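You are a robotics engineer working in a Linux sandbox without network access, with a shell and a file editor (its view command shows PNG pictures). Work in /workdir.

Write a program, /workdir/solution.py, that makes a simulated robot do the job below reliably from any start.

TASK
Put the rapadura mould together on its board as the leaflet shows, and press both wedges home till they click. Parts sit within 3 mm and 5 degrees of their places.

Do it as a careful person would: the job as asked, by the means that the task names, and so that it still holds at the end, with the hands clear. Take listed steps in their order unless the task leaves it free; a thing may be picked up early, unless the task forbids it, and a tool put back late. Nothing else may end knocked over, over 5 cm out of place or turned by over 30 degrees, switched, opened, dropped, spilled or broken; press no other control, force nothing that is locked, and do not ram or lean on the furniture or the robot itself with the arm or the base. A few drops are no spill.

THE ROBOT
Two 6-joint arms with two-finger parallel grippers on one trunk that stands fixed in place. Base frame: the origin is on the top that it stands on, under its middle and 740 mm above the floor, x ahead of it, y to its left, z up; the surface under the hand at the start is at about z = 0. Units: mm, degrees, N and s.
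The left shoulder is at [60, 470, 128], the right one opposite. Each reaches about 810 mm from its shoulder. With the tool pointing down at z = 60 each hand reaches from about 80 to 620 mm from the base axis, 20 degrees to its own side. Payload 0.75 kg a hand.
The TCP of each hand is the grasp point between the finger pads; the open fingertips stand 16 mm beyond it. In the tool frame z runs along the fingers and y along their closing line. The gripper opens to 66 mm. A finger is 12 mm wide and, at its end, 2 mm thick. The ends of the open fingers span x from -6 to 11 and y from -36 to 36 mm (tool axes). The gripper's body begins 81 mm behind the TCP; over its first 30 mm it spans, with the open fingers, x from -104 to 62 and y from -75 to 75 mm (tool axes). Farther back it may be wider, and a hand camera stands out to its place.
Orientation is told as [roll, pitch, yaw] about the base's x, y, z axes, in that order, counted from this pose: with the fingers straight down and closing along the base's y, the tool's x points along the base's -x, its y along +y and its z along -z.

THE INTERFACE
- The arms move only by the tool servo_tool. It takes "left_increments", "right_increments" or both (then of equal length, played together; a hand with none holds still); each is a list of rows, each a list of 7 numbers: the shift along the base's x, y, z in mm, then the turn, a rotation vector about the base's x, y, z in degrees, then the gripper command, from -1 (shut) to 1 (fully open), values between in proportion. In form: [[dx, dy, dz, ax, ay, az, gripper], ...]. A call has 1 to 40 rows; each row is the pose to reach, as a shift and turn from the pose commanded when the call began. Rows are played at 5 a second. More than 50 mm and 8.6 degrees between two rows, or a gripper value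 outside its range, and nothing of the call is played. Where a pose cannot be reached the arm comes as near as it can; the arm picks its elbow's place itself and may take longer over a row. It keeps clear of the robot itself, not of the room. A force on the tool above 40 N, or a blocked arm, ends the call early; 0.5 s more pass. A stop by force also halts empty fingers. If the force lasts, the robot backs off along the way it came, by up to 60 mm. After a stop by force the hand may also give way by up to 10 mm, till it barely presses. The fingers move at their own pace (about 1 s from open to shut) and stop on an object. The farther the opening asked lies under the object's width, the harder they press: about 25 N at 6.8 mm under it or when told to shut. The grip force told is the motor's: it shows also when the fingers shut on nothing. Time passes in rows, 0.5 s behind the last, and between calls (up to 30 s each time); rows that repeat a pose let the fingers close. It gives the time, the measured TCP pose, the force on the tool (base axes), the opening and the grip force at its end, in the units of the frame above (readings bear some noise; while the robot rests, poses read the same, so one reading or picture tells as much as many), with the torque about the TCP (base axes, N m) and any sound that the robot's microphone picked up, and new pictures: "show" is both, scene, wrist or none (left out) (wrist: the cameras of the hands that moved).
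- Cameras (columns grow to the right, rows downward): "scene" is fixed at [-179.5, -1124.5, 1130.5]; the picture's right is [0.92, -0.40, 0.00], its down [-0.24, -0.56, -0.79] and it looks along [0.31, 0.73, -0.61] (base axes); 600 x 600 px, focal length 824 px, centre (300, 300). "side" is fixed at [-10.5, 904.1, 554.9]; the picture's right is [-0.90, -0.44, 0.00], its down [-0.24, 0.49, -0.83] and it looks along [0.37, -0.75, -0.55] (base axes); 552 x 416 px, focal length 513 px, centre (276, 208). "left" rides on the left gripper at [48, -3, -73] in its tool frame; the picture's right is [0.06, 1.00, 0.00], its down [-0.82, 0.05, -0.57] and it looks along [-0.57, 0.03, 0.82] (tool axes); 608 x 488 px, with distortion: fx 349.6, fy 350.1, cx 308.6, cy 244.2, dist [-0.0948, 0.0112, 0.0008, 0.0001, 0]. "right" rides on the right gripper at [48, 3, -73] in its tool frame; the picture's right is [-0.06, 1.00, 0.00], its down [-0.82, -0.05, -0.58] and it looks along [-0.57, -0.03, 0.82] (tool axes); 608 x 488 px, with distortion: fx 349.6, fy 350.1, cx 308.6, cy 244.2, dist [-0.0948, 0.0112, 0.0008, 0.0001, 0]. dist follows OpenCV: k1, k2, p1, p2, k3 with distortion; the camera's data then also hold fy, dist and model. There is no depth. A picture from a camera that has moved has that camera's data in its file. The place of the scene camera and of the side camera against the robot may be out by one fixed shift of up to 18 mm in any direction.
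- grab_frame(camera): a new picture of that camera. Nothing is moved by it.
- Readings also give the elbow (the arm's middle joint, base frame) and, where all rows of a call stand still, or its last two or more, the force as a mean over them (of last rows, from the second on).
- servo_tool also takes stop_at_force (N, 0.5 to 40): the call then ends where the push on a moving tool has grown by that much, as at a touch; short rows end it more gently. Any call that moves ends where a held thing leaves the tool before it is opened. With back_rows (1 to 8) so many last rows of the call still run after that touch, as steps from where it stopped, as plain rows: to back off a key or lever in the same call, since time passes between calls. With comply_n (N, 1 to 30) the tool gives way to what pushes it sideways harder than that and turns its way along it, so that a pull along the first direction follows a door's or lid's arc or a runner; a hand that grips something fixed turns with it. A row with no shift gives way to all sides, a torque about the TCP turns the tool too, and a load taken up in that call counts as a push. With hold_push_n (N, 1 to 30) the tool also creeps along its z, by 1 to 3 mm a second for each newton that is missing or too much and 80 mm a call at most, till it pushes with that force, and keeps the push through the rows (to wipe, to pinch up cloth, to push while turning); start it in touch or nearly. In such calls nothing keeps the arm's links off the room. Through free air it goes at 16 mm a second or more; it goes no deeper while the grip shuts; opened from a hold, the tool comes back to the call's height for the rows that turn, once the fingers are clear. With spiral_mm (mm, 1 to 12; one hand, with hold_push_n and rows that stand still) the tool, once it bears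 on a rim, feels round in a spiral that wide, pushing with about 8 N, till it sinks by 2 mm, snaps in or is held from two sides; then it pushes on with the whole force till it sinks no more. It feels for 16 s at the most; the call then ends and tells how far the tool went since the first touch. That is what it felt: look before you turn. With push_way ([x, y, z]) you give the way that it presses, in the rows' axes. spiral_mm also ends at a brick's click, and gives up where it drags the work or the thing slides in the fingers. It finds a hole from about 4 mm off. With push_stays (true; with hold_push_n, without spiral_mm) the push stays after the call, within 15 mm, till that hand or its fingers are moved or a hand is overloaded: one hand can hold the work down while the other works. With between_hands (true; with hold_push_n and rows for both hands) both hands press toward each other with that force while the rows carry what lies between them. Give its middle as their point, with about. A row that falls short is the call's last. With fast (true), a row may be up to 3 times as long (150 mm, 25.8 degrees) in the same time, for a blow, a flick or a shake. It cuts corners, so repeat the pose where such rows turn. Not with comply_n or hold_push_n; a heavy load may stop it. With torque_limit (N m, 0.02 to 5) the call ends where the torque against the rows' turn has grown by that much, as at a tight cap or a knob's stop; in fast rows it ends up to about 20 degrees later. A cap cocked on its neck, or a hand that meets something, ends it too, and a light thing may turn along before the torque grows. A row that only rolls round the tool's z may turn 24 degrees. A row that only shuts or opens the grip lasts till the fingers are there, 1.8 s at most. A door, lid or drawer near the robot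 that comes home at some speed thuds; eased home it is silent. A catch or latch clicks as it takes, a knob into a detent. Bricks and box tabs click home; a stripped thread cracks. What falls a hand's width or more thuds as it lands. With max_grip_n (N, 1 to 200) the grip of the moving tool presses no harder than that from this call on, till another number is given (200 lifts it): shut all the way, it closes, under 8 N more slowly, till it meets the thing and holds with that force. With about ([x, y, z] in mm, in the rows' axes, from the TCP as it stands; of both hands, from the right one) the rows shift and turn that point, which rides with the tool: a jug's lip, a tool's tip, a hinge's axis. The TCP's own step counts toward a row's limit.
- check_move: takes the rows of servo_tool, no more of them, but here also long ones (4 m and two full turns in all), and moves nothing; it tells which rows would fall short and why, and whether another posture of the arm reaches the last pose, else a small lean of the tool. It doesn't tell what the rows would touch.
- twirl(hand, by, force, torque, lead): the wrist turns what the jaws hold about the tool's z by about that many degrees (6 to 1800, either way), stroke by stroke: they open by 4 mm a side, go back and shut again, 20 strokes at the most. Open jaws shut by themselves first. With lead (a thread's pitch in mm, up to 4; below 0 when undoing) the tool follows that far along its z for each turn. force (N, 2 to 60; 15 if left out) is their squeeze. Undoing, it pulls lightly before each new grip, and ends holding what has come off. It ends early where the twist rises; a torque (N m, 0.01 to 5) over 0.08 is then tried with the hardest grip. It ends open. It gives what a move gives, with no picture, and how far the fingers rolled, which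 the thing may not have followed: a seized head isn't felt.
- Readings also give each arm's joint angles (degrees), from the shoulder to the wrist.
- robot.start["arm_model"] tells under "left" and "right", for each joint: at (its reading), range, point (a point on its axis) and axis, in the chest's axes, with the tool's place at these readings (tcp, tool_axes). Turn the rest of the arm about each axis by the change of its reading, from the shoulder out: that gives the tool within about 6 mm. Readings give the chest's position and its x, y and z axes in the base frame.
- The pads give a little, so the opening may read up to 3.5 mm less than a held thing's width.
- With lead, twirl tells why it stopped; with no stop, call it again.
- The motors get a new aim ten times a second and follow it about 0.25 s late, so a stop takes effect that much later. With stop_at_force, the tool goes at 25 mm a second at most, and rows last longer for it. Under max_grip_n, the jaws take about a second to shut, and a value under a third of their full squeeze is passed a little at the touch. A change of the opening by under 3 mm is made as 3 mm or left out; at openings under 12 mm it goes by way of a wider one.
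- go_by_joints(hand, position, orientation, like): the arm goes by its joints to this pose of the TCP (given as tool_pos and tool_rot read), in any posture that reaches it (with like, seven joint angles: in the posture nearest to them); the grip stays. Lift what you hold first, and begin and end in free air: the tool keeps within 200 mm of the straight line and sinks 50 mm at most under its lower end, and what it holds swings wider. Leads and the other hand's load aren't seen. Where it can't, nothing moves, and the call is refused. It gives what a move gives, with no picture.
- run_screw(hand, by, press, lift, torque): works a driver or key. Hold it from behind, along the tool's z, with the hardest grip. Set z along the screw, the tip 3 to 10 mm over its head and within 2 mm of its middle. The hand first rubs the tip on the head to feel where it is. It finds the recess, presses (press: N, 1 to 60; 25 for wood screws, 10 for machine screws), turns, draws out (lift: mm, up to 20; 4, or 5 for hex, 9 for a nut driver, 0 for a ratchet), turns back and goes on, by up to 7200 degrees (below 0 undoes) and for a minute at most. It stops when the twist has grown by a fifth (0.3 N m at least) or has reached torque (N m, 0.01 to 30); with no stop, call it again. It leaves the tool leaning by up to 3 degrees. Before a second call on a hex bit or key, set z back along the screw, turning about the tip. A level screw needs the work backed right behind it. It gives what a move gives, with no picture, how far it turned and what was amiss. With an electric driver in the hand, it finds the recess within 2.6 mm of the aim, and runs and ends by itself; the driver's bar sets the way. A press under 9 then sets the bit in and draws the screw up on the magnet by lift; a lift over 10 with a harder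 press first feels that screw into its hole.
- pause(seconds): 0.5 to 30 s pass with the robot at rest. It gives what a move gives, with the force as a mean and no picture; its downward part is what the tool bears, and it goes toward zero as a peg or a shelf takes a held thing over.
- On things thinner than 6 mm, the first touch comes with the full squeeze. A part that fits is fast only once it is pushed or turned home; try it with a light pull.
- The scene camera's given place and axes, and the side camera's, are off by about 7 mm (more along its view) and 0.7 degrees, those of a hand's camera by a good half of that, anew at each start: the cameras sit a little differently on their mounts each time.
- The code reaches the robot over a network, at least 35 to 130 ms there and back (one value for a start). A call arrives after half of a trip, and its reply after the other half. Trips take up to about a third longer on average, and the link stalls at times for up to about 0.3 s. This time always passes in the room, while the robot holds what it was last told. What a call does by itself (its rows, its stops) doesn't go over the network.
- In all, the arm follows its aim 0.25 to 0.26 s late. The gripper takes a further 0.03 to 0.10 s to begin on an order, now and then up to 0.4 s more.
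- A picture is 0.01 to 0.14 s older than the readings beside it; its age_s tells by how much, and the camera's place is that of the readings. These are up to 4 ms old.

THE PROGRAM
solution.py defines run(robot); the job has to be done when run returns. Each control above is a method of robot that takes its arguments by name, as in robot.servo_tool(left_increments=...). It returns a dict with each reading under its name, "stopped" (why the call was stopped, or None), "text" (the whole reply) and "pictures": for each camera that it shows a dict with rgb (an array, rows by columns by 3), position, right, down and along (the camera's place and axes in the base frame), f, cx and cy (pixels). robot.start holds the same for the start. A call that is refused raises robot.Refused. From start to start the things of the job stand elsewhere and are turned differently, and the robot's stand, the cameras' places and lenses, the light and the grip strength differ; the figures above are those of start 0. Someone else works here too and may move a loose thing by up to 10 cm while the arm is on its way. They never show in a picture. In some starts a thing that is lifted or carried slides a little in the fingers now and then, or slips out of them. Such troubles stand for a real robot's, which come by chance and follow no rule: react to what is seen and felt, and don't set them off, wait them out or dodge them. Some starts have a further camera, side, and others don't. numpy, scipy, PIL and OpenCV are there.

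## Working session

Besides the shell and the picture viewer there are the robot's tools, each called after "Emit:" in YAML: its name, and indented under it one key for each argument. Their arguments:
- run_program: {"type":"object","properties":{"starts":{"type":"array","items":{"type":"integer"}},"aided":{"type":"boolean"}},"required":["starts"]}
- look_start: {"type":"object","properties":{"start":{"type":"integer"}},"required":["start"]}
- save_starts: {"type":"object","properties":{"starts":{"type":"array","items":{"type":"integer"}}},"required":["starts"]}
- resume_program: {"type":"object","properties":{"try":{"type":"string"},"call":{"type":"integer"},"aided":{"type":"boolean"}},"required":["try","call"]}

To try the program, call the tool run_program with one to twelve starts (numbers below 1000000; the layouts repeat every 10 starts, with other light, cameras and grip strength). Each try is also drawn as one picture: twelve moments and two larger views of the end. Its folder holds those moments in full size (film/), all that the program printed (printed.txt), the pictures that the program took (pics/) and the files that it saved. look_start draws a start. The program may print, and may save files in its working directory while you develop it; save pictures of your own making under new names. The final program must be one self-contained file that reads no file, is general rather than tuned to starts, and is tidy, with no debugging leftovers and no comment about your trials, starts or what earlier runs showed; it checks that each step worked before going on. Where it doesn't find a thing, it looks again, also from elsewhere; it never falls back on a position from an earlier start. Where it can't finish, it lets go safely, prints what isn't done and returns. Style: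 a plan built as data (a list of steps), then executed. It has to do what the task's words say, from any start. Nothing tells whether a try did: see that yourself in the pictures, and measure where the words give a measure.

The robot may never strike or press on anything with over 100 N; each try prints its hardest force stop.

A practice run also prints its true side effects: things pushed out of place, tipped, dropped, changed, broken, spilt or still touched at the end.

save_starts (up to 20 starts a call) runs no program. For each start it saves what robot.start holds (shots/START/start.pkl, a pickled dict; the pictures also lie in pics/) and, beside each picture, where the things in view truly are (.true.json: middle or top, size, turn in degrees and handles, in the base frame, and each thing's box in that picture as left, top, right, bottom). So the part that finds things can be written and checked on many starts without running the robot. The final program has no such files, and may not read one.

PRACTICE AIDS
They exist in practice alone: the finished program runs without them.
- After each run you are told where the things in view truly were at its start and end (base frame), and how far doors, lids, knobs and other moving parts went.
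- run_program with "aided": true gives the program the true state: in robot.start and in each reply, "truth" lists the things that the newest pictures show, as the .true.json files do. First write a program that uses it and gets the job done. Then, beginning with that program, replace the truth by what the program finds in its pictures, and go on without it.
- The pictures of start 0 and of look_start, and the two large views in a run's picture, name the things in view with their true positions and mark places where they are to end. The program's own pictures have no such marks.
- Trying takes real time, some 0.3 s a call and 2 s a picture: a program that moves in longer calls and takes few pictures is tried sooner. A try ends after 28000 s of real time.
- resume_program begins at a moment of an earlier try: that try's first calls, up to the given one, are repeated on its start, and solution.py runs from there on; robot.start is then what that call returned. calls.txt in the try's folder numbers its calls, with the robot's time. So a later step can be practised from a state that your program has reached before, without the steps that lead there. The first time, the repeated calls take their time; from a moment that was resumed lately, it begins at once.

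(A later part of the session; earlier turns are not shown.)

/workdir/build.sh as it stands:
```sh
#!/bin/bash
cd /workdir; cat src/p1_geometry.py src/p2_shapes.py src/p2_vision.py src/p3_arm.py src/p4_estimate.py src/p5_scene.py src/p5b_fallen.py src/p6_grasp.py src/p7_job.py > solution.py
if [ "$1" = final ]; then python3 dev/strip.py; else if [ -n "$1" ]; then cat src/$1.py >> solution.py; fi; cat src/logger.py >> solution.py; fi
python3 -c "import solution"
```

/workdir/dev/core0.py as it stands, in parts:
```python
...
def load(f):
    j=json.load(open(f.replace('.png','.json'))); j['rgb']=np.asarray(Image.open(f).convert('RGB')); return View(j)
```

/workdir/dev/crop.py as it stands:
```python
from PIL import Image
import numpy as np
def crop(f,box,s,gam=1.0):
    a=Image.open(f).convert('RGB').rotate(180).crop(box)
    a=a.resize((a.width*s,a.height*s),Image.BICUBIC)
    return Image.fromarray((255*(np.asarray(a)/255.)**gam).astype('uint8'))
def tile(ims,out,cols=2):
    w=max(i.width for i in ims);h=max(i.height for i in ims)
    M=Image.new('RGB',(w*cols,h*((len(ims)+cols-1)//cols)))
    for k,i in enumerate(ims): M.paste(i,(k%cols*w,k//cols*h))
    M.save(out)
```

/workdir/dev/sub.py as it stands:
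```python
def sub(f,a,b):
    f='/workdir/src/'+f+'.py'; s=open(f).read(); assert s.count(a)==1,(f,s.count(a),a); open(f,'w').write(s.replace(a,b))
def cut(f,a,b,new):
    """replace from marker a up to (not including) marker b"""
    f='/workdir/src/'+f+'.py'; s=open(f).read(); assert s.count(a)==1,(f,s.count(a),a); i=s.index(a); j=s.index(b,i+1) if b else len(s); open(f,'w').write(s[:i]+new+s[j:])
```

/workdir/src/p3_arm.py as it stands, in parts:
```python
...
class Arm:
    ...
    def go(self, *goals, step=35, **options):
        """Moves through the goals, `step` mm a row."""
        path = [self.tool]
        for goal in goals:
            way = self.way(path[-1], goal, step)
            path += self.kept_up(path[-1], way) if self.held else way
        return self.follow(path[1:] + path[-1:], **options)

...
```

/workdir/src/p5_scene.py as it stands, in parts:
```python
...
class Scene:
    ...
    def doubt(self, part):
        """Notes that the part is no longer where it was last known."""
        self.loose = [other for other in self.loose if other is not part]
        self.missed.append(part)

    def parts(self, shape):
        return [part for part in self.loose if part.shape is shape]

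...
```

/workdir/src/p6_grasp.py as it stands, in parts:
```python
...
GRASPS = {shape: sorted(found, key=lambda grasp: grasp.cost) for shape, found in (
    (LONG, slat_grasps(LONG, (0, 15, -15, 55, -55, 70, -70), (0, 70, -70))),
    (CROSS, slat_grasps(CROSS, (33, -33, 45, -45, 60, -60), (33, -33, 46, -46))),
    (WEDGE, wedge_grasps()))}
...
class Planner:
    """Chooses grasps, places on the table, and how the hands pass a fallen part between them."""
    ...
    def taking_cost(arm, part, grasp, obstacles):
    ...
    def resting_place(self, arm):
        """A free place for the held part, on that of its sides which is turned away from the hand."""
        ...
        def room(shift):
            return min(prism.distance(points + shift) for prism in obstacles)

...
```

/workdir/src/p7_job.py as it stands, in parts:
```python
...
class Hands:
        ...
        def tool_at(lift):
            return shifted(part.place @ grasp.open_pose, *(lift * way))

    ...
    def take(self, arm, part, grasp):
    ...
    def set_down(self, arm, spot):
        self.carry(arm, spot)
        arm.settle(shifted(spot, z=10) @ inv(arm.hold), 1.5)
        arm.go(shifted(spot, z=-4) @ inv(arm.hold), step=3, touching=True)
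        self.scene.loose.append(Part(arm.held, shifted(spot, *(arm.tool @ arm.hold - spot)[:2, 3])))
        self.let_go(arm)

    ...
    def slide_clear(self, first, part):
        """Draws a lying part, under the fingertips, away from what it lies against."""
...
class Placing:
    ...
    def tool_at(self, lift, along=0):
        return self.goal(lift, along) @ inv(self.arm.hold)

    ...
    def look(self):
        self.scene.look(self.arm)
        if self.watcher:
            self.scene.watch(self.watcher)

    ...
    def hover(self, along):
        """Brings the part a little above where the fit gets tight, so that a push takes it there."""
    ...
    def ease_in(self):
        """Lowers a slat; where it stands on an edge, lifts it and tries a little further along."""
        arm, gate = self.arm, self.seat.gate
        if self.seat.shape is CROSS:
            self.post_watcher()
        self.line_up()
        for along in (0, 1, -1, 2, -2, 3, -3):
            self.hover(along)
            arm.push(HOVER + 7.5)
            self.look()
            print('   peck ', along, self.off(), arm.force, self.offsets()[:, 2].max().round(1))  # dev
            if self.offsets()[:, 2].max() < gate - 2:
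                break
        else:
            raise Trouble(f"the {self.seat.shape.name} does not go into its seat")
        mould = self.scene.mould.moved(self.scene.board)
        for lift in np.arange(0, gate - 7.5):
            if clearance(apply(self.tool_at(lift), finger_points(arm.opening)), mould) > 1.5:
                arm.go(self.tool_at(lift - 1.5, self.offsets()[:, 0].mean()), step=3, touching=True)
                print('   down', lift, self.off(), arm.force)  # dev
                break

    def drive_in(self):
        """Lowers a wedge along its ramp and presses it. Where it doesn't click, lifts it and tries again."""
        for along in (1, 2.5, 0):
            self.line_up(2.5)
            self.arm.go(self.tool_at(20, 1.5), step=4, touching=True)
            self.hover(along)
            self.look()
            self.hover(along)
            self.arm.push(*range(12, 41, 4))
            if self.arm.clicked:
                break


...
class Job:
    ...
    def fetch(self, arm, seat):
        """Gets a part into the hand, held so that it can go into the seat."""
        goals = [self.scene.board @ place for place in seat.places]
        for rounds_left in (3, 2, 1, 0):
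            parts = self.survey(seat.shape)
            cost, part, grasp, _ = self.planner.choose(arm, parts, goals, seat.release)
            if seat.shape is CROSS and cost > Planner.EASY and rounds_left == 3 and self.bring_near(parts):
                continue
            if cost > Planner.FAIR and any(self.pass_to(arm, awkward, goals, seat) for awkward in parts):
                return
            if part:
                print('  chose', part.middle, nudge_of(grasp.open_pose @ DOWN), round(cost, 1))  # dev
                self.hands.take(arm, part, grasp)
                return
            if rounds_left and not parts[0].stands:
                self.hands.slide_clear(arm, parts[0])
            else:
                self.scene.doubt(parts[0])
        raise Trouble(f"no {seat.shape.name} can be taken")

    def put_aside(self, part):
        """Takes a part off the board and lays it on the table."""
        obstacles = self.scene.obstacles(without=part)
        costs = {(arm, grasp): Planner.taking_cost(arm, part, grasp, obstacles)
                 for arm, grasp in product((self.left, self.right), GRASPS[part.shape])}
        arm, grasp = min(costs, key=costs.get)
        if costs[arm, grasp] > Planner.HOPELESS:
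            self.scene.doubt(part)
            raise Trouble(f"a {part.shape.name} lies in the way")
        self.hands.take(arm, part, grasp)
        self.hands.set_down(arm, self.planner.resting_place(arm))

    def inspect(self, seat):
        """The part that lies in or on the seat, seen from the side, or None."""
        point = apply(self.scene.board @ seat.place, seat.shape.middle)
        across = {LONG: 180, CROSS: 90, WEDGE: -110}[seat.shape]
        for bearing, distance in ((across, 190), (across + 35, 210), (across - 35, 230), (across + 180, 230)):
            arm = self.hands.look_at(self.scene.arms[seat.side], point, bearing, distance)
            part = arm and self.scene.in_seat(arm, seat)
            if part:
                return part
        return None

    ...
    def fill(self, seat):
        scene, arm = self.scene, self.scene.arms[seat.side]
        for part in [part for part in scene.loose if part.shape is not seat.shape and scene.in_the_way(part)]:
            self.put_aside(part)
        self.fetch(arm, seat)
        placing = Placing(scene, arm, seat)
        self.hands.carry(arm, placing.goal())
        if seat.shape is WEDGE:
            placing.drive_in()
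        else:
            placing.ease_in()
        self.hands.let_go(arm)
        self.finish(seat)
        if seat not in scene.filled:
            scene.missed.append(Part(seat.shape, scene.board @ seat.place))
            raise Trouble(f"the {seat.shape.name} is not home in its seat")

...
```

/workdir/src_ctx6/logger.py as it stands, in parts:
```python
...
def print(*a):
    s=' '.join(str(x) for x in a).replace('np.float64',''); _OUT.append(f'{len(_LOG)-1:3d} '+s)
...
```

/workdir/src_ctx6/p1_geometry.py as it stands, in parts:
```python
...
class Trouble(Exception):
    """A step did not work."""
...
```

```bash
cd /workdir/dev && python3 - <<'EOF'
from sub import *
sub('p7_job','''            self.hover(along)
            self.look()
            self.hover(along)
''','''            self.hover(along)
''')
sub('p7_job','for along in (1, 2.5, 0):','for along in (1.8, 3, 0.5):')
sub('p7_job','self.arm.go(self.tool_at(20, 1.5), step=4','self.arm.go(self.tool_at(20, 2), step=4')
sub('p7_job','''            if rounds_left and not parts[0].stands:
                self.hands.slide_clear(arm, parts[0])
            else:
                self.scene.doubt(parts[0])
''','''            if parts[0].stands or not rounds_left:
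                self.scene.doubt(parts[0])
            elif not self.put_aside(parts[0]):
                self.hands.slide_clear(arm, parts[0])
''')
cut('p7_job','    def put_aside(self, part):','    def inspect','''    def put_aside(self, part):
        """Takes a part up in any way, and lays it in the open. False if no grasp has room."""
        obstacles = self.scene.obstacles(without=part)
        costs = {(arm, grasp): Planner.taking_cost(arm, part, grasp, obstacles)
                 for arm, grasp in product((self.left, self.right), GRASPS[part.shape])}
        arm, grasp = min(costs, key=costs.get)
        if costs[arm, grasp] > Planner.HOPELESS:
            return False
        print('  aside', arm.side, part.middle, round(costs[arm, grasp]))  # dev
        self.hands.take(arm, part, grasp)
        self.hands.set_down(arm, self.planner.resting_place(arm))
        return True

''')
sub('p7_job','''            self.put_aside(part)
        self.fetch''','''            if not self.put_aside(part):
                scene.doubt(part)
                raise Trouble(f"a {part.shape.name} lies in the way")
        self.fetch''')
EOF
cd /workdir && ./build.sh x_drop2
```

```text
(no output)
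```

Emit:
run_program:
  starts: [0,1,4,8,9,13,16,17,20,24]
  aided: true

```text
start 0: the program ran to its end; ended at 1391 s after 773 calls; force stops 0; side effects: none; picture: runs/025_start0/film.png
truly, at the start (base frame, mm): long slat middle [391.0, 372.0, 21.0], turned -13.0 degrees; long slat middle [352.0, 455.0, 21.0], turned -6.0 degrees; long slat middle [444.0, 538.0, 21.0], turned 13.0 degrees; cross slat middle [191.0, -52.0, 18.0], turned -72.0 degrees; cross slat middle [281.0, -154.0, 18.0], turned -94.0 degrees; cross slat middle [357.0, -166.0, 18.0], turned -92.0 degrees; cross slat middle [409.0, -197.0, 18.0], turned -102.0 degrees; wedge middle [493.0, -91.0, 37.0], turned -86.0 degrees; wedge middle [497.0, -145.0, 37.0], turned -86.0 degrees; wedge holder middle [495.0, -112.0, 11.0], turned -86.0 degrees; leaflet middle [687.0, 148.0, 133.0], turned -86.0 degrees
truly, at the end (base frame, mm): long slat middle [437.0, 150.0, 46.0], turned -90.0 degrees; long slat middle [370.0, 150.0, 46.0], turned -90.0 degrees; long slat middle [304.0, 149.0, 46.0], turned -90.0 degrees; cross slat middle [371.0, 184.0, 48.0], turned 0.0 degrees; cross slat middle [371.0, 255.0, 48.0], turned 0.0 degrees; cross slat middle [371.0, 115.0, 48.0], turned 180.0 degrees; cross slat middle [370.0, 44.0, 48.0], turned 0.0 degrees; wedge middle [575.0, -26.0, 15.0], turned -133.0 degrees; wedge middle [337.0, 27.0, 61.0], turned -90.0 degrees; wedge holder middle [495.0, -118.0, 11.0], turned -84.0 degrees
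755 press wedge 2 home: TROUBLE no fingertip gets at [574. -26.  30.]
773 Not done: press wedge 2 home; clear the hands

start 1: the program ran to its end; ended at 2109 s after 1234 calls; force stops 0; side effects: none; picture: runs/025_start1/film.png
truly, at the start (base frame, mm): long slat middle [348.0, 397.0, 21.0], turned 1.0 degrees; long slat middle [351.0, 469.0, 21.0], turned 1.0 degrees; long slat middle [453.0, 532.0, 21.0], turned -6.0 degrees; cross slat middle [172.0, -160.0, 18.0], turned -122.0 degrees; cross slat middle [311.0, -138.0, 18.0], turned -108.0 degrees; cross slat middle [403.0, -197.0, 18.0], turned -91.0 degrees; cross slat middle [434.0, -160.0, 18.0], turned -90.0 degrees; wedge middle [502.0, -146.0, 37.0], turned -61.0 degrees; wedge middle [528.0, -194.0, 37.0], turned -61.0 degrees; wedge holder middle [512.0, -165.0, 11.0], turned -61.0 degrees; leaflet middle [665.0, 135.0, 133.0], turned -87.0 degrees
truly, at the end (base frame, mm): long slat middle [369.0, 150.0, 46.0], turned -90.0 degrees; long slat middle [303.0, 151.0, 46.0], turned -90.0 degrees; long slat middle [435.0, 150.0, 46.0], turned -90.0 degrees; cross slat middle [370.0, 256.0, 48.0], turned 180.0 degrees; cross slat middle [370.0, 185.0, 48.0], turned 180.0 degrees; cross slat middle [369.0, 116.0, 48.0], turned 0.0 degrees; cross slat middle [369.0, 46.0, 48.0], turned 0.0 degrees; wedge middle [337.0, 27.0, 61.0], turned -90.0 degrees; wedge middle [403.0, 27.0, 61.0], turned -90.0 degrees; wedge holder middle [512.0, -165.0, 11.0], turned -61.0 degrees
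1233 clear the hands
1234 The mould is together, and both wedges have clicked.

start 4: the program ran to its end; ended at 961 s after 515 calls; force stops 2, the hardest at 41 N; side effects: none; picture: runs/025_start4/film.png
truly, at the start (base frame, mm): long slat middle [328.0, 357.0, 21.0], turned 5.0 degrees; long slat middle [376.0, 453.0, 21.0], turned 2.0 degrees; long slat middle [341.0, 544.0, 21.0], turned 11.0 degrees; cross slat middle [99.0, -71.0, 18.0], turned -92.0 degrees; cross slat middle [168.0, -96.0, 18.0], turned -71.0 degrees; cross slat middle [273.0, -154.0, 18.0], turned -85.0 degrees; cross slat middle [392.0, -194.0, 18.0], turned -72.0 degrees; wedge middle [471.0, -8.0, 37.0], turned -108.0 degrees; wedge middle [454.0, -59.0, 37.0], turned -108.0 degrees; wedge holder middle [465.0, -28.0, 11.0], turned -108.0 degrees; leaflet middle [638.0, 197.0, 133.0], turned -93.0 degrees
truly, at the end (base frame, mm): long slat middle [253.0, 151.0, 46.0], turned 90.0 degrees; long slat middle [385.0, 150.0, 46.0], turned -90.0 degrees; long slat middle [320.0, 151.0, 46.0], turned -90.0 degrees; cross slat middle [99.0, -71.0, 18.0], turned -92.0 degrees; cross slat middle [168.0, -96.0, 18.0], turned -71.0 degrees; cross slat middle [273.0, -154.0, 18.0], turned -85.0 degrees; cross slat middle [392.0, -194.0, 18.0], turned -72.0 degrees; wedge middle [471.0, -8.0, 37.0], turned -108.0 degrees; wedge middle [454.0, -59.0, 37.0], turned -108.0 degrees; wedge holder middle [465.0, -28.0, 11.0], turned -108.0 degrees; rapadura block middle [658.0, -385.0, 51.0], turned -82.0 degrees
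507 letting go: row 1 steps farther than a row can; nothing moved
508 Not done: lay cross slat 1 into its notches; lay cross slat 2 into its notches; lay cross slat 3 into its notches; lay cross slat 4 into its notches; press wedge 1 home; press wedge 2 home; clear the hands

start 8: the program ran to its end; ended at 2004 s after 921 calls; force stops 0; side effects: none; picture: runs/025_start8/film.png
truly, at the start (base frame, mm): long slat middle [311.0, 364.0, 21.0], turned 6.0 degrees; long slat middle [341.0, 437.0, 21.0], turned 0.0 degrees; long slat middle [337.0, 478.0, 21.0], turned 3.0 degrees; cross slat middle [113.0, -137.0, 18.0], turned -103.0 degrees; cross slat middle [181.0, -157.0, 18.0], turned -100.0 degrees; cross slat middle [268.0, -139.0, 18.0], turned -70.0 degrees; cross slat middle [395.0, -161.0, 18.0], turned -60.0 degrees; wedge middle [524.0, -97.0, 37.0], turned -91.0 degrees; wedge middle [523.0, -151.0, 37.0], turned -91.0 degrees; wedge holder middle [523.0, -118.0, 11.0], turned -91.0 degrees; leaflet middle [622.0, 192.0, 133.0], turned -91.0 degrees
truly, at the end (base frame, mm): long slat middle [385.0, 151.0, 46.0], turned 90.0 degrees; long slat middle [319.0, 151.0, 46.0], turned -90.0 degrees; long slat middle [253.0, 151.0, 46.0], turned -90.0 degrees; cross slat middle [319.0, 256.0, 48.0], turned -180.0 degrees; cross slat middle [319.0, 115.0, 48.0], turned 180.0 degrees; cross slat middle [320.0, 185.0, 48.0], turned 0.0 degrees; cross slat middle [319.0, 45.0, 48.0], turned 0.0 degrees; wedge middle [502.0, -37.0, 11.0], turned -26.0 degrees; wedge middle [287.0, 27.0, 61.0], turned -90.0 degrees; rapadura block middle [658.0, -385.0, 51.0], turned -82.0 degrees; wedge holder middle [523.0, -119.0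, 11.0], turned -90.0 degrees
903 press wedge 2 home: TROUBLE no wedge can be taken
921 Not done: press wedge 2 home; clear the hands

start 9: the program ran to its end; ended at 1059 s after 633 calls; force stops 0; side effects: none; picture: runs/025_start9/film.png
truly, at the start (base frame, mm): long slat middle [345.0, 361.0, 21.0], turned -4.0 degrees; long slat middle [309.0, 433.0, 21.0], turned -11.0 degrees; long slat middle [400.0, 531.0, 21.0], turned -3.0 degrees; cross slat middle [127.0, -67.0, 18.0], turned -72.0 degrees; cross slat middle [253.0, -155.0, 18.0], turned -88.0 degrees; cross slat middle [212.0, -152.0, 18.0], turned -88.0 degrees; cross slat middle [468.0, -107.0, 18.0], turned -110.0 degrees; wedge middle [550.0, -64.0, 37.0], turned -83.0 degrees; wedge middle [557.0, -117.0, 37.0], turned -83.0 degrees; rapadura block middle [658.0, -385.0, 51.0], turned -82.0 degrees; rapadura block middle [655.0, -420.0, 17.0], turned -93.0 degrees; rapadura block middle [660.0, -350.0, 17.0], turned -86.0 degrees; leaflet middle [626.0, 218.0, 133.0], turned -85.0 degrees
truly, at the end (base frame, mm): long slat middle [320.0, 151.0, 46.0], turned -90.0 degrees; long slat middle [386.0, 150.0, 46.0], turned -90.0 degrees; long slat middle [254.0, 151.0, 46.0], turned 90.0 degrees; cross slat middle [320.0, 255.0, 48.0], turned 0.0 degrees; cross slat middle [320.0, 186.0, 48.0], turned 180.0 degrees; cross slat middle [319.0, 116.0, 48.0], turned 180.0 degrees; cross slat middle [319.0, 46.0, 48.0], turned 180.0 degrees; wedge middle [470.0, 64.0, 15.0], turned -36.0 degrees; wedge middle [287.0, 27.0, 61.0], turned -90.0 degrees; leaflet middle [626.0, 218.0, 133.0], turned -85.0 degrees; wedge holder middle [553.0, -83.0, 11.0], turned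 -82.0 degrees; rapadura block middle [658.0, -385.0, 51.0], turned -82.0 degrees
628 letting go: the left arm cannot reach [395.  89. 276.]
628 Not done: press wedge 2 home; clear the hands

start 13: the program ran to its end; ended at 1021 s after 643 calls; force stops 0; side effects: rm wedge1 is still touched; picture: runs/025_start13/film.png
truly, at the start (base frame, mm): long slat middle [328.0, 348.0, 21.0], turned -1.0 degrees; long slat middle [459.0, 423.0, 21.0], turned 8.0 degrees; long slat middle [437.0, 539.0, 21.0], turned 10.0 degrees; cross slat middle [211.0, -189.0, 18.0], turned -114.0 degrees; cross slat middle [337.0, -159.0, 18.0], turned -80.0 degrees; cross slat middle [409.0, -191.0, 18.0], turned -91.0 degrees; cross slat middle [461.0, -138.0, 18.0], turned -87.0 degrees; wedge middle [520.0, -37.0, 37.0], turned -99.0 degrees; wedge middle [512.0, -90.0, 37.0], turned -99.0 degrees; wedge holder middle [517.0, -58.0, 11.0], turned -99.0 degrees; leaflet middle [694.0, 76.0, 133.0], turned -95.0 degrees
truly, at the end (base frame, mm): long slat middle [303.0, 151.0, 46.0], turned 90.0 degrees; long slat middle [435.0, 151.0, 46.0], turned -90.0 degrees; long slat middle [369.0, 151.0, 46.0], turned -90.0 degrees; cross slat middle [369.0, 115.0, 48.0], turned -180.0 degrees; cross slat middle [369.0, 185.0, 48.0], turned 0.0 degrees; cross slat middle [369.0, 255.0, 48.0], turned 180.0 degrees; cross slat middle [369.0, 46.0, 48.0], turned 0.0 degrees; wedge middle [337.0, 27.0, 61.0], turned -91.0 degrees; wedge middle [359.0, -15.0, 180.0], turned -101.0 degrees; wedge holder middle [516.0, -60.0, 11.0], turned -99.0 degrees; leaflet middle [694.0, 76.0, 133.0], turned -95.0 degrees
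643 letting go: the right arm cannot reach [368. -17. 206.]
643 Not done: press wedge 2 home; clear the hands

start 16: the program ran to its end; ended at 689 s after 378 calls; force stops 0; side effects: none; picture: runs/025_start16/film.png
truly, at the start (base frame, mm): long slat middle [354.0, 375.0, 21.0], turned 3.0 degrees; long slat middle [374.0, 442.0, 21.0], turned -1.0 degrees; long slat middle [358.0, 521.0, 21.0], turned -13.0 degrees; cross slat middle [131.0, -106.0, 18.0], turned -128.0 degrees; cross slat middle [225.0, -160.0, 18.0], turned -95.0 degrees; cross slat middle [440.0, -170.0, 18.0], turned -85.0 degrees; cross slat middle [281.0, -155.0, 18.0], turned -87.0 degrees; wedge middle [555.0, -104.0, 37.0], turned -126.0 degrees; wedge middle [524.0, -148.0, 37.0], turned -126.0 degrees; wedge holder middle [543.0, -122.0, 11.0], turned -126.0 degrees; leaflet middle [637.0, 172.0, 133.0], turned -94.0 degrees
truly, at the end (base frame, mm): long slat middle [330.0, 418.0, 21.0], turned 180.0 degrees; long slat middle [320.0, 151.0, 46.0], turned -90.0 degrees; long slat middle [385.0, 150.0, 46.0], turned -90.0 degrees; cross slat middle [131.0, -106.0, 18.0], turned -128.0 degrees; cross slat middle [225.0, -160.0, 18.0], turned -95.0 degrees; cross slat middle [440.0, -170.0, 18.0], turned -85.0 degrees; cross slat middle [281.0, -155.0, 18.0], turned -87.0 degrees; wedge middle [555.0, -104.0, 37.0], turned -126.0 degrees; wedge middle [524.0, -148.0, 37.0], turned -126.0 degrees; rapadura block middle [658.0, -385.0, 51.0], turned -82.0 degrees
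353 stand long slat 3 in its groove: TROUBLE the long slat is not where it was
378 Not done: stand long slat 3 in its groove; lay cross slat 1 into its notches; lay cross slat 2 into its notches; lay cross slat 3 into its notches; lay cross slat 4 into its notches; press wedge 1 home; press wedge 2 home; clear the hands

start 17: the program ran to its end; ended at 1367 s after 730 calls; force stops 0; side effects: none; picture: runs/025_start17/film.png
truly, at the start (base frame, mm): long slat middle [331.0, 375.0, 21.0], turned 0.0 degrees; long slat middle [310.0, 434.0, 21.0], turned -3.0 degrees; long slat middle [357.0, 512.0, 21.0], turned 11.0 degrees; cross slat middle [170.0, -33.0, 18.0], turned -81.0 degrees; cross slat middle [258.0, -138.0, 18.0], turned -81.0 degrees; cross slat middle [333.0, -135.0, 18.0], turned -91.0 degrees; cross slat middle [400.0, -141.0, 18.0], turned -78.0 degrees; wedge middle [488.0, -53.0, 37.0], turned -109.0 degrees; wedge middle [471.0, -104.0, 37.0], turned -109.0 degrees; rapadura block middle [658.0, -385.0, 51.0], turned -82.0 degrees; leaflet middle [618.0, 242.0, 133.0], turned -94.0 degrees; rapadura block middle [655.0, -420.0, 17.0], turned -93.0 degrees; rapadura block middle [660.0, -350.0, 17.0], turned -86.0 degrees
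truly, at the end (base frame, mm): long slat middle [254.0, 150.0, 46.0], turned 90.0 degrees; long slat middle [386.0, 149.0, 46.0], turned -90.0 degrees; long slat middle [320.0, 150.0, 46.0], turned -90.0 degrees; cross slat middle [319.0, 254.0, 48.0], turned 0.0 degrees; cross slat middle [321.0, 185.0, 48.0], turned -180.0 degrees; cross slat middle [321.0, 114.0, 48.0], turned 180.0 degrees; cross slat middle [320.0, 45.0, 48.0], turned 0.0 degrees; wedge middle [287.0, 27.0, 61.0], turned -90.0 degrees; wedge middle [353.0, 27.0, 61.0], turned -90.0 degrees; leaflet middle [618.0, 242.0, 133.0], turned -94.0 degrees; rapadura block middle [658.0, -385.0, 51.0], turned -82.0 degrees
729 clear the hands
730 The mould is together, and both wedges have clicked.

start 20: the program ran to its end; ended at 1762 s after 1051 calls; force stops 0; side effects: none; picture: runs/025_start20/film.png
truly, at the start (base frame, mm): long slat middle [391.0, 372.0, 21.0], turned -13.0 degrees; long slat middle [352.0, 455.0, 21.0], turned -6.0 degrees; long slat middle [444.0, 538.0, 21.0], turned 13.0 degrees; cross slat middle [191.0, -52.0, 18.0], turned -72.0 degrees; cross slat middle [281.0, -154.0, 18.0], turned -94.0 degrees; cross slat middle [357.0, -166.0, 18.0], turned -92.0 degrees; cross slat middle [409.0, -197.0, 18.0], turned -102.0 degrees; wedge middle [493.0, -91.0, 37.0], turned -86.0 degrees; wedge middle [497.0, -145.0, 37.0], turned -86.0 degrees; wedge holder middle [495.0, -112.0, 11.0], turned -86.0 degrees; leaflet middle [687.0, 148.0, 133.0], turned -86.0 degrees
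truly, at the end (base frame, mm): long slat middle [436.0, 149.0, 46.0], turned -90.0 degrees; long slat middle [369.0, 149.0, 46.0], turned -90.0 degrees; long slat middle [303.0, 150.0, 46.0], turned -90.0 degrees; cross slat middle [369.0, 185.0, 48.0], turned 0.0 degrees; cross slat middle [369.0, 45.0, 48.0], turned 180.0 degrees; cross slat middle [369.0, 254.0, 48.0], turned 0.0 degrees; cross slat middle [369.0, 115.0, 48.0], turned 0.0 degrees; wedge middle [403.0, 27.0, 61.0], turned -91.0 degrees; wedge middle [337.0, 27.0, 61.0], turned -90.0 degrees; wedge holder middle [495.0, -113.0, 11.0], turned -85.0 degrees
1050 clear the hands
1051 The mould is together, and both wedges have clicked.

start 24: the program ran to its end; ended at 1616 s after 668 calls; force stops 0; side effects: none; picture: runs/025_start24/film.png
truly, at the start (base frame, mm): long slat middle [328.0, 357.0, 21.0], turned 5.0 degrees; long slat middle [376.0, 453.0, 21.0], turned 2.0 degrees; long slat middle [341.0, 543.0, 21.0], turned 11.0 degrees; cross slat middle [98.0, -71.0, 18.0], turned -92.0 degrees; cross slat middle [168.0, -96.0, 18.0], turned -71.0 degrees; cross slat middle [272.0, -154.0, 18.0], turned -85.0 degrees; cross slat middle [392.0, -194.0, 18.0], turned -72.0 degrees; wedge middle [471.0, -8.0, 37.0], turned -108.0 degrees; wedge middle [454.0, -59.0, 37.0], turned -108.0 degrees; wedge holder middle [465.0, -28.0, 11.0], turned -108.0 degrees; leaflet middle [638.0, 197.0, 133.0], turned -93.0 degrees
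truly, at the end (base frame, mm): long slat middle [386.0, 151.0, 46.0], turned 90.0 degrees; long slat middle [320.0, 151.0, 46.0], turned -90.0 degrees; long slat middle [254.0, 151.0, 46.0], turned -90.0 degrees; cross slat middle [98.0, -71.0, 18.0], turned -92.0 degrees; cross slat middle [290.0, -169.0, 18.0], turned 0.0 degrees; cross slat middle [319.0, 185.0, 48.0], turned -180.0 degrees; cross slat middle [293.0, -96.0, 6.0], turned 5.0 degrees; wedge middle [471.0, -8.0, 37.0], turned -108.0 degrees; wedge middle [454.0, -59.0, 37.0], turned -108.0 degrees; rapadura block middle [658.0, -385.0, 51.0], turned -82.0 degrees
666 letting go: the right arm cannot reach [ 193. -197.  378.]
668 Not done: lay cross slat 2 into its notches; lay cross slat 3 into its notches; lay cross slat 4 into its notches; press wedge 1 home; press wedge 2 home; clear the hands
```

```bash
cd /workdir && grep -E "TROUBLE|relay|slide |aside|letting|Error|!! [^N]" runs/025_*/out.txt | sed 's/runs.025_start//; s/.out.txt//; s/ \[(\[.*//; s/ in its groove//; s/ into its notches//; s/TROUBLE //; s/; the commanded pose.*//' | cut -c1-130 | awk -F: '{k=$0; sub(/^[0-9]+: *[0-9]+ /,"",k); if (k==last) {n++} else {if(n) print "      (x" n " more)"; n=0; print}; last=k}'
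```

```text
0:113 stand long slat 3: forced drop
0:264 lay cross slat 1: forced drop
0:417    !! stopped in row 5 (right hand): the held thing left the tool
0:417 lay cross slat 3: the cross slat has slipped out of the fingers
0:451   relay right [ 392.9 -190.     7.5]
0:511   relay right [ 310.5 -108.4   16.9]
0:585 press wedge 1 home: forced drop
0:665   slide [573.6 -25.5  30.3] [-11.3 -64.    0. ]
0:665 press wedge 2 home: no fingertip gets at [574. -26.  30.]
0:683   slide [573.6 -25.5  30.3] [-11.3 -64.    0. ]
0:683 press wedge 2 home: no fingertip gets at [574. -26.  30.]
0:701   slide [573.6 -25.5  30.3] [-11.3 -64.    0. ]
0:701 press wedge 2 home: no fingertip gets at [574. -26.  30.]
0:719   slide [573.6 -25.5  30.3] [-11.3 -64.    0. ]
0:719 press wedge 2 home: no fingertip gets at [574. -26.  30.]
0:737   slide [573.6 -25.5  30.3] [-11.3 -64.    0. ]
0:737 press wedge 2 home: no fingertip gets at [574. -26.  30.]
0:755   slide [573.6 -25.5  30.3] [-11.3 -64.    0. ]
0:755 press wedge 2 home: no fingertip gets at [574. -26.  30.]
1: 60 stand long slat 2: forced drop
1: 91   relay left [310.6 332.9  35.8]
1:203    !! stopped in row 5 (left hand): the held thing left the tool
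1:203 lay cross slat 1: the cross slat has slipped out of the fingers
1:258 lay cross slat 1: forced drop
1:298   relay right [255.6  28.   50.5]
1:321 lay cross slat 1: the cross slat is not where it was
1:587 lay cross slat 3: the cross slat does not go into its seat
1:667   relay right [ 285.9 -317.6    6. ]
1:674 lay cross slat 4: the cross slat is not where it was
1:789   relay right [ 227.2 -311.3    4.2]
1:815 lay cross slat 4: the cross slat is not where it was
1:845   relay right [ 301.3 -281.8    6. ]
1:942 lay cross slat 4: the cross slat does not go into its seat
1:1076 press wedge 1 home: forced drop
1:1157   relay right [ 558.9 -276.1    9.6]
13: 58 stand long slat 2: forced drop
13:228    !! stopped in row 5 (right hand): the held thing left the tool
13:228 lay cross slat 3: the cross slat has slipped out of the fingers
13:314 lay cross slat 3: forced drop
13:475 press wedge 1 home: forced drop
13:559   relay right [ 379.8 -185.4   10.8]
13:624 press wedge 2 home: the right arm cannot reach [377.  -5. 187.]
13:628 press wedge 2 home: the right arm cannot reach [368. -17. 206.]
      (x1 more)
13:634 press wedge 2 home: the left arm cannot reach [264. 418. 419.]
13:636 press wedge 2 home: the left arm cannot reach [263. 418. 419.]
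      (x1 more)
13:640 letting go: the left arm cannot reach [263. 418. 419.]
      (x1 more)
13:643 letting go: the right arm cannot reach [368. -17. 206.]
16: 31 stand long slat 1: forced drop
16:128   relay left [345.4 377.5  20.7]
16:143 stand long slat 3: the long slat is not where it was
16:170   relay left [331.  418.5  20.5]
16:185 stand long slat 3: the long slat is not where it was
16:213   relay left [330.1 420.1  20.5]
16:226 stand long slat 3: the long slat is not where it was
16:253   relay left [330.  420.6  20.5]
16:266 stand long slat 3: the long slat is not where it was
16:293   relay left [329.3 419.1  20.5]
16:310 stand long slat 3: the long slat is not where it was
16:338   relay left [332.1 419.7  20.5]
16:353 stand long slat 3: the long slat is not where it was
17: 66 stand long slat 2: forced drop
17:138   relay left [334.4 384.4   6. ]
17:346 lay cross slat 4: forced drop
17:467 lay cross slat 4: no loose cross slat is to be seen
17:588 press wedge 1 home: forced drop
17:661   relay right [277.5 -69.1  15.2]
20: 85 stand long slat 3: forced drop
20:116   relay left [399.9 363.5  27.9]
20:120 stand long slat 3: the long slat is not where it was
20:151   relay left [412.8 458.2   6.6]
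20:235    !! stopped in row 4 (left hand): the held thing left the tool
20:235 lay cross slat 1: the cross slat has slipped out of the fingers
20:292 lay cross slat 1: forced drop
20:368    !! stopped in row 8 (left hand): the held thing left the tool
20:368 lay cross slat 1: the cross slat has slipped out of the fingers
20:544   relay right [ 386.4 -132.3    6.3]
20:566 lay cross slat 3: the cross slat is not where it was
20:596   relay right [ 319.5 -105.4    6.5]
20:690   relay right [ 299.7 -280.9    6. ]
20:803 press wedge 1 home: forced drop
20:917   slide [512.5  75.3  14.2] [  6.1 -34.5   0. ]
20:937   slide [514.9  70.8  14.2] [  3.5 -19.7   0. ]
20:957   aside left [517.5  66.6   3.8] 39
20:987   relay left [292.3 422.9  10.7]
24: 58 stand long slat 2: forced drop
24:204 lay cross slat 2: forced drop
24:295 lay cross slat 2: no cross slat can be taken
      (x4 more)
24:666 letting go: the right arm cannot reach [ 193. -197.  378.]
4: 35 stand long slat 1: forced drop
4:142    !! stopped in row 2 (left hand): the force on the tool passed its limit at 41 N (the readings are from after the stop)
4:149    !! stopped in row 2 (left hand): the force on the tool passed its limit at 40 N (the readings are from after the stop)
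4:150 stand long slat 2: the long slat does not come in line with its seat
4:214   relay right [401.  149.7  36.8]
4:303 stand long slat 2: the long slat is not where it was
4:401   relay left [332.6 410.2   6.7]
4:507 lay cross slat 1: the fingers did not shut on the cross slat
4:507 lay cross slat 1: row 1 steps farther than a row can; nothing moved
      (x4 more)
4:507 letting go: row 1 steps farther than a row can; nothing moved
      (x1 more)
8: 31 stand long slat 1: forced drop
8: 61   relay left [331.2 325.6  47.4]
8:259 lay cross slat 3: forced drop
8:430 press wedge 2 home: forced drop
8:460   slide [509.8 -32.5  20.9] [-47.  -17.1   0. ]
8:481   slide [509.4 -32.9  21.3] [-47.  -17.1   0. ]
8:503   slide [509.2 -32.9  21.1] [-47.  -17.1   0. ]
8:525 press wedge 2 home: no wedge can be taken
8:555   slide [508.6 -33.2  20.8] [-47.  -17.1   0. ]
8:577   slide [504.4 -34.8  21.2] [-49.8 -41.8   0. ]
8:598   slide [503.8 -35.3  21. ] [-49.8 -41.8   0. ]
8:620 press wedge 2 home: no wedge can be taken
8:650   slide [503.8 -34.7  21. ] [-49.8 -41.8   0. ]
8:673   slide [503.7 -35.5  21. ] [-49.8 -41.8   0. ]
8:693   slide [503.7 -35.6  21.1] [-49.8 -41.8   0. ]
8:715 press wedge 2 home: no wedge can be taken
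8:745   slide [503.7 -35.3  21.1] [-49.8 -41.8   0. ]
8:768   slide [503.3 -35.9  21.1] [-49.8 -41.8   0. ]
8:790   slide [503.2 -35.9  21. ] [-49.8 -41.8   0. ]
8:809 press wedge 2 home: no wedge can be taken
8:839   slide [503.3 -35.4  21.1] [-49.8 -41.8   0. ]
8:862   slide [503.1 -36.2  21. ] [-49.8 -41.8   0. ]
8:882   slide [502.7 -36.5  21.1] [-49.8 -41.8   0. ]
8:903 press wedge 2 home: no wedge can be taken
9:103 stand long slat 3: forced drop
9:132   relay left [232.2 238.3  36.4]
9:260 lay cross slat 2: forced drop
9:296   relay right [181.3  63.2  42.6]
9:527 press wedge 2 home: forced drop
9:557   relay left [482.9 122.3  10.6]
9:569    !! stopped in row 6 (left hand): the held thing left the tool
9:569 press wedge 2 home: the wedge has slipped out of the fingers
9:599   aside left [469.2  61.5  14.7] 11
9:628 press wedge 2 home: the left arm cannot reach [398.  88. 267.]
9:628 press wedge 2 home: row 1 steps farther than a row can; nothing moved
      (x2 more)
9:628 letting go: row 1 steps farther than a row can; nothing moved
      (x1 more)
9:628 letting go: the left arm cannot reach [395.  89. 276.]
```

```bash
cd /workdir && for x in "9 599 628" "13 600 643" "4 488 508"; do set -- $x; echo "== $1"; awk -v a=$2 -v b=$3 '$1>=a && $1<=b' runs/025_start$1/out.txt | grep -v "row 1 steps" | cut -c1-150 | head -24; done; cd dev; python3 - <<'EOF'
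from lib import *
for run,a,b in ((9,618,628),(13,616,628),(4,499,507)):
    log=pickle.load(open(f'/workdir/runs/025_start{run}/log.pkl','rb')); print(run)
    for k in range(a,b+1):
        n,kw,o=log[k]
        side=[s for s in ('left','right') if s+'_increments' in kw]
        if side: s=side[0]; print(' ',k,s,len(kw[s+'_increments']),np.array(kw[s+'_increments'][-1]).round(),o[s+'_tool_pos'],o[s+'_tool_rot'],o[s+'_joint angles'],o[s+'_wrist_force'],o['stopped'],[l for l in o['text'].split('\n') if 'short' in l or 'reach' in l])
EOF
```

```text
== 9
599      fallen? 0.87 231 [469.2  61.5  14.7] up [0.01, -1.0, 0.0]
599   found wedge [((469.0), (61.0), (15.0), -37)]
599   aside left [469.2  61.5  14.7] 11
606      confirm 0.92 53 [ 0.2 -0.3  0.1  0.   0.1 -0.3]
606    take 45 [  55.4   -1.9 -170.6   31.6   21.9 -150.6]
615      confirm 0.92 51 [-0.1  0.  -0.2  0.2  0.   0.1]
615    take 32 [  62.7   -5.1 -185.6   30.1   21.5 -154.3]
624      confirm 0.91 49 [-0.5  0.5  0.3 -0.2  0.   0.1]
624    take 32 [  67.5   -9.8 -184.7   24.7   17.  -147.2]
628 press wedge 2 home: TROUBLE the left arm cannot reach [398.  88. 267.]
628 recover
628 recover
628 recover
628 letting go: the left arm cannot reach [395.  89. 276.]
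628 Not done: press wedge 2 home; clear the hands
== 13
603      confirm 0.93 71 [-0.7  0.2 -0.1  0.  -0.   0.2]
603    take 32 [-2.3  0.2  0.5  0.4 -0.4  0.5]
609    gripped 28.8 [ 3.8  0.4 -0.4]
622       still 0.71 slid 0.81 [-1.6 -0.1  0.4 -0.1  0.7 -0.1]
622    line up 60.49 [ 41.6 -49.2 121.2 -24.    0.1 -11.3]
624 press wedge 2 home: TROUBLE the right arm cannot reach [377.  -5. 187.]
624 recover
628 press wedge 2 home: TROUBLE the right arm cannot reach [368. -17. 206.]
628 recover
632 press wedge 2 home: TROUBLE the right arm cannot reach [368. -17. 206.]
632 recover
634 press wedge 2 home: TROUBLE the left arm cannot reach [264. 418. 419.]
634 recover
636 press wedge 2 home: TROUBLE the left arm cannot reach [263. 418. 419.]
636 recover
638 press wedge 2 home: TROUBLE the left arm cannot reach [263. 418. 419.]
640 letting go: the left arm cannot reach [263. 418. 419.]
642 letting go: the left arm cannot reach [263. 418. 419.]
643 letting go: the right arm cannot reach [368. -17. 206.]
643 Not done: press wedge 2 home; clear the hands
== 4
491    take 32 [   8.8  -28.8 -124.3   -1.6   -1.4    1.9]
496    take 32 [  11.5  -38.  -145.    -1.5   -1.3    2.1]
501    take 32 [  14.2  -46.1 -164.7   -1.    -1.3    2.2]
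507    gripped 0.0 [  -0.8   18.6 -219.3]
507 lay cross slat 1 into its notches: TROUBLE the fingers did not shut on the cross slat
507 recover
507 recover
507 recover
507 recover
507 recover
508 Not done: lay cross slat 1 into its notches; lay cross slat 2 into its notches; lay cross slat 3 into its notches; lay cross slat 4 into its notch
9
  618 left 40 [-3.  2. 13. -3. -3. 13. -0.] [404.5, 82.2, 284.6] [-8.8, -13.6, 47.3] [54.0, 42.8, 0.0, 13.0, -16.7, 117.0, 91.7] [-1.5, 2.7, -0.1] None ['left hand out of reach, approached as far as the arm can: row 3 (row 3: the arm is stretched; short by 12.0 mm and 8.0 degrees)']
  619 left 3 [  4.   1. -16.   3.   3. -14.  -0.] [409.0, 78.7, 249.5] [-2.3, -13.2, 32.9] [53.2, 39.8, 0.0, 26.0, -13.9, 110.4, 80.5] [7.3, -11.3, 5.5] None []
  620 left 40 [-5.  2. 21. -4. -5. 20. -0.] [401.4, 83.9, 291.7] [-10.4, -12.9, 52.3] [54.3, 41.8, 0.0, 13.4, -17.0, 117.2, 96.5] [-1.7, 3.0, 0.3] None ['left hand out of reach, approached as far as the arm can: row 3 (row 3: the arm is stretched; short by 9.0 mm and 5.0 degrees)']
  621 left 4 [  6.   1. -24.   5.   5. -20.  -0.] [408.1, 81.3, 253.3] [-1.9, -12.3, 30.8] [52.7, 39.6, 0.0, 25.3, -12.9, 111.3, 78.2] [6.3, -9.4, 5.5] None []
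  622 left 40 [-7.  1. 30. -6. -6. 26. -0.] [402.2, 85.1, 290.4] [-8.8, -12.6, 47.1] [53.7, 41.5, 0.0, 14.2, -15.6, 117.0, 91.8] [-2.8, 2.0, -1.3] None ['left hand out of reach, approached as far as the arm can: row 3 (row 3: the arm is stretched; short by 11.0 mm and 8.0 degrees)']
  623 left 5 [  8.   1. -33.   6.   6. -26.  -0.] [409.3, 82.1, 239.1] [1.3, -9.8, 19.3] [51.7, 39.6, 0.0, 27.9, -10.3, 110.2, 67.3] [8.9, -12.1, 5.3] None []
  625 left 40 [ 1.  4. -4.  0.  0. -0. -0.] [397.1, 83.5, 291.3] [-9.0, -12.3, 49.5] [54.3, 41.8, 0.0, 13.2, -15.8, 118.1, 94.5] [-0.7, 1.3, -0.6] None ['left hand out of reach, approached as far as the arm can: row 4 (row 4: the arm is stretched; short by 5.0 mm and 3.0 degrees)']
  626 left 40 [-14.   3.  64. -12. -13.  53.  -0.] [395.8, 84.0, 294.0] [-9.8, -12.1, 52.2] [54.5, 41.9, 0.0, 12.4, -16.3, 118.5, 96.9] [-0.1, 2.2, 0.5] None ['left hand out of reach, approached as far as the arm can: row 1 (row 1: the arm is stretched; short by 9.0 mm and 5.0 degrees)']
  627 left 9 [ 17.   3. -71.  13.  13. -54.  -0.] [411.6, 86.8, 222.5] [6.8, -5.0, -4.1] [50.6, 42.0, 0.0, 26.6, -8.9, 112.6, 43.4] [-4.7, 6.0, -2.0] None []
  628 left 34 [  3.   8. -10.   1.   0.  -1.  -0.] [397.8, 87.7, 276.7] [-3.8, -13.0, 42.1] [53.7, 43.3, 0.0, 13.3, -15.3, 120.0, 87.2] [-1.9, 2.6, 0.4] None ['left hand out of reach, approached as far as the arm can: row 6 (row 6: the arm is stretched; short by 5.0 mm and 3.0 degrees)']
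13
  616 right 40 [  71.   44.  -63.   -3. -137.  114.   -1.] [390.3, 3.4, 186.8] [14.4, -16.5, 81.2] [48.0, 53.6, 0.0, 14.1, 21.8, 105.5, -28.2] [2.3, 1.4, 0.0] None ['right hand out of reach, approached as far as the arm can: row 34 (row 34: the arm is stretched; short by 3.0 mm and 2.0 degrees)']
  618 right 4 [ 3. 13. 13.  4. -5.  1. -1.] [386.7, 3.5, 184.3] [16.7, -16.2, 80.3] [47.7, 55.3, 0.0, 11.5, 23.9, 107.4, -26.7] [0.8, 2.1, -2.2] None ['right hand out of reach, approached as far as the arm can: row 1 (row 1: the arm is stretched; short by 30.0 mm and 5.0 degrees)']
  619 right 5 [-3.  2.  3.  0. -1.  1. -1.] [382.8, -1.0, 195.1] [19.1, -16.1, 78.0] [47.1, 52.4, 0.0, 15.5, 25.6, 106.8, -25.0] [1.2, 1.8, -0.6] None ['right hand out of reach, approached as far as the arm can: row 1 (row 1: the arm is stretched; short by 9.0 mm and 3.0 degrees)']
  620 right 5 [-2.  1.  2.  0. -1.  1. -1.] [383.0, -2.4, 198.2] [18.7, -16.2, 78.7] [47.1, 54.1, 0.0, 11.5, 25.7, 108.9, -24.7] [0.5, 0.3, -2.6] None []
  621 right 5 [-2.  1.  2.  0. -1.  0. -1.] [373.0, -12.4, 209.7] [25.0, -14.2, 74.8] [45.7, 51.8, 0.0, 14.9, 30.7, 110.9, -20.4] [-1.0, -1.0, -3.4] None ['right hand out of reach, approached as far as the arm can: row 2 (row 2: the arm is stretched; short by 22.0 mm and 7.0 degrees)']
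  623 right 9 [-2.  0. -4. -1. -0.  0. -1.] [369.6, -16.3, 222.5] [24.4, -14.4, 74.7] [45.8, 49.9, 0.0, 15.9, 30.3, 111.3, -20.1] [-4.9, -5.2, -0.7] None []
  624 right 9 [-1.  1.  1.  0. -0.  0. -1.] [369.5, -13.8, 212.5] [24.5, -13.4, 75.1] [46.1, 53.6, 0.0, 10.5, 30.5, 113.7, -18.9] [-0.2, -0.3, -2.3] None []
  625 left 1 [ 2. -2. -1. -0.  0.  0.  1.] [260.6, 419.1, 236.0] [-0.1, -0.4, -3.2] [14.2, -29.1, 0.0, 115.9, 0.0, 92.8, 10.9] [-1.6, 0.7, -0.7] None []
  626 left 2 [0. 0. 0. 0. 0. 0. 1.] [260.7, 419.1, 236.2] [-0.1, -0.4, -3.2] [14.2, -29.1, 0.0, 115.9, 0.0, 92.8, 11.0] [-1.3, 1.5, -0.6] None []
  627 left 8 [ 1. -0. 69.  0.  0. -0.  1.] [262.2, 418.6, 304.0] [-0.1, -0.4, -3.2] [14.2, -26.7, 0.0, 101.0, 0.0, 105.3, 10.9] [-4.2, 1.2, -6.2] None []
  628 left 2 [0. 0. 0. 0. 0. 0. 1.] [262.3, 418.6, 304.3] [-0.1, -0.4, -3.2] [14.2, -26.7, 0.0, 100.9, 0.0, 105.3, 10.9] [-4.3, 1.1, -5.7] None []
4
  499 left 10 [-1. -0. -3.  0. -0. -0. -0.] [255.8, -73.4, 218.3] [0.7, 13.3, 91.6] [68.4, 50.4, 0.0, 12.0, 5.4, 105.3, 161.8] [0.5, -1.4, -3.3] None ['left hand out of reach, approached as far as the arm can: row 1 (row 1: the arm is stretched; short by 33.0 mm and 0.0 degrees)']
  500 left 10 [-1. -0. -3.  0. -0. -0. -0.] [254.2, -69.5, 226.6] [0.6, 13.4, 91.5] [68.4, 49.5, 0.0, 11.9, 5.4, 106.0, 161.8] [0.9, -1.9, -2.6] None ['left hand out of reach, approached as far as the arm can: row 1 (row 1: the arm is stretched; short by 29.0 mm and 0.0 degrees)']
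  502 left 38 [ -2.   1. -35.   0.  -0.  -1.  -0.] [253.7, -67.9, 231.2] [0.5, 13.6, 91.4] [68.4, 49.0, 0.0, 11.9, 5.4, 106.3, 161.8] [0.6, -2.3, -2.7] None ['left hand out of reach, approached as far as the arm can: row 1 (row 1: the arm is stretched; short by 42.0 mm and 0.0 degrees)']
  503 left 12 [ 0. -4.  4. -1. -0.  0. -0.] [253.3, -66.5, 234.2] [0.5, 13.6, 91.4] [68.4, 48.7, 0.0, 11.9, 5.4, 106.6, 161.8] [1.2, -1.6, -3.0] None ['left hand out of reach, approached as far as the arm can: row 1 (row 1: the arm is stretched; short by 35.0 mm and 0.0 degrees)']
  504 left 13 [-2.  1. -4.  0. -0. -0. -0.] [252.6, -64.6, 238.3] [0.5, 13.7, 91.4] [68.4, 48.3, 0.0, 11.9, 5.4, 106.9, 161.8] [0.8, -2.5, -1.9] None ['left hand out of reach, approached as far as the arm can: row 1 (row 1: the arm is stretched; short by 35.0 mm and 0.0 degrees)']
  505 left 13 [-1.  1. -4.  0. -0. -0. -0.] [252.2, -63.6, 239.8] [0.5, 13.7, 91.4] [68.4, 48.1, 0.0, 11.9, 5.4, 107.1, 161.8] [0.0, -1.4, -2.1] None ['left hand out of reach, approached as far as the arm can: row 1 (row 1: the arm is stretched; short by 38.0 mm and 0.0 degrees)']
  506 left 13 [-1.  0. -3.  0. -0. -0. -0.] [251.5, -62.0, 242.7] [0.5, 13.7, 91.3] [68.4, 47.8, 0.0, 11.9, 5.4, 107.5, 161.8] [-0.1, -1.7, -3.2] None ['left hand out of reach, approached as far as the arm can: row 1 (row 1: the arm is stretched; short by 37.0 mm and 0.0 degrees)']
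  507 left 2 [ 0.  0.  0.  0.  0.  0. -1.] [251.7, -61.5, 243.9] [0.4, 13.8, 91.3] [68.4, 47.7, 0.0, 11.9, 5.4, 107.5, 161.8] [0.1, -2.1, -1.6] None []
```

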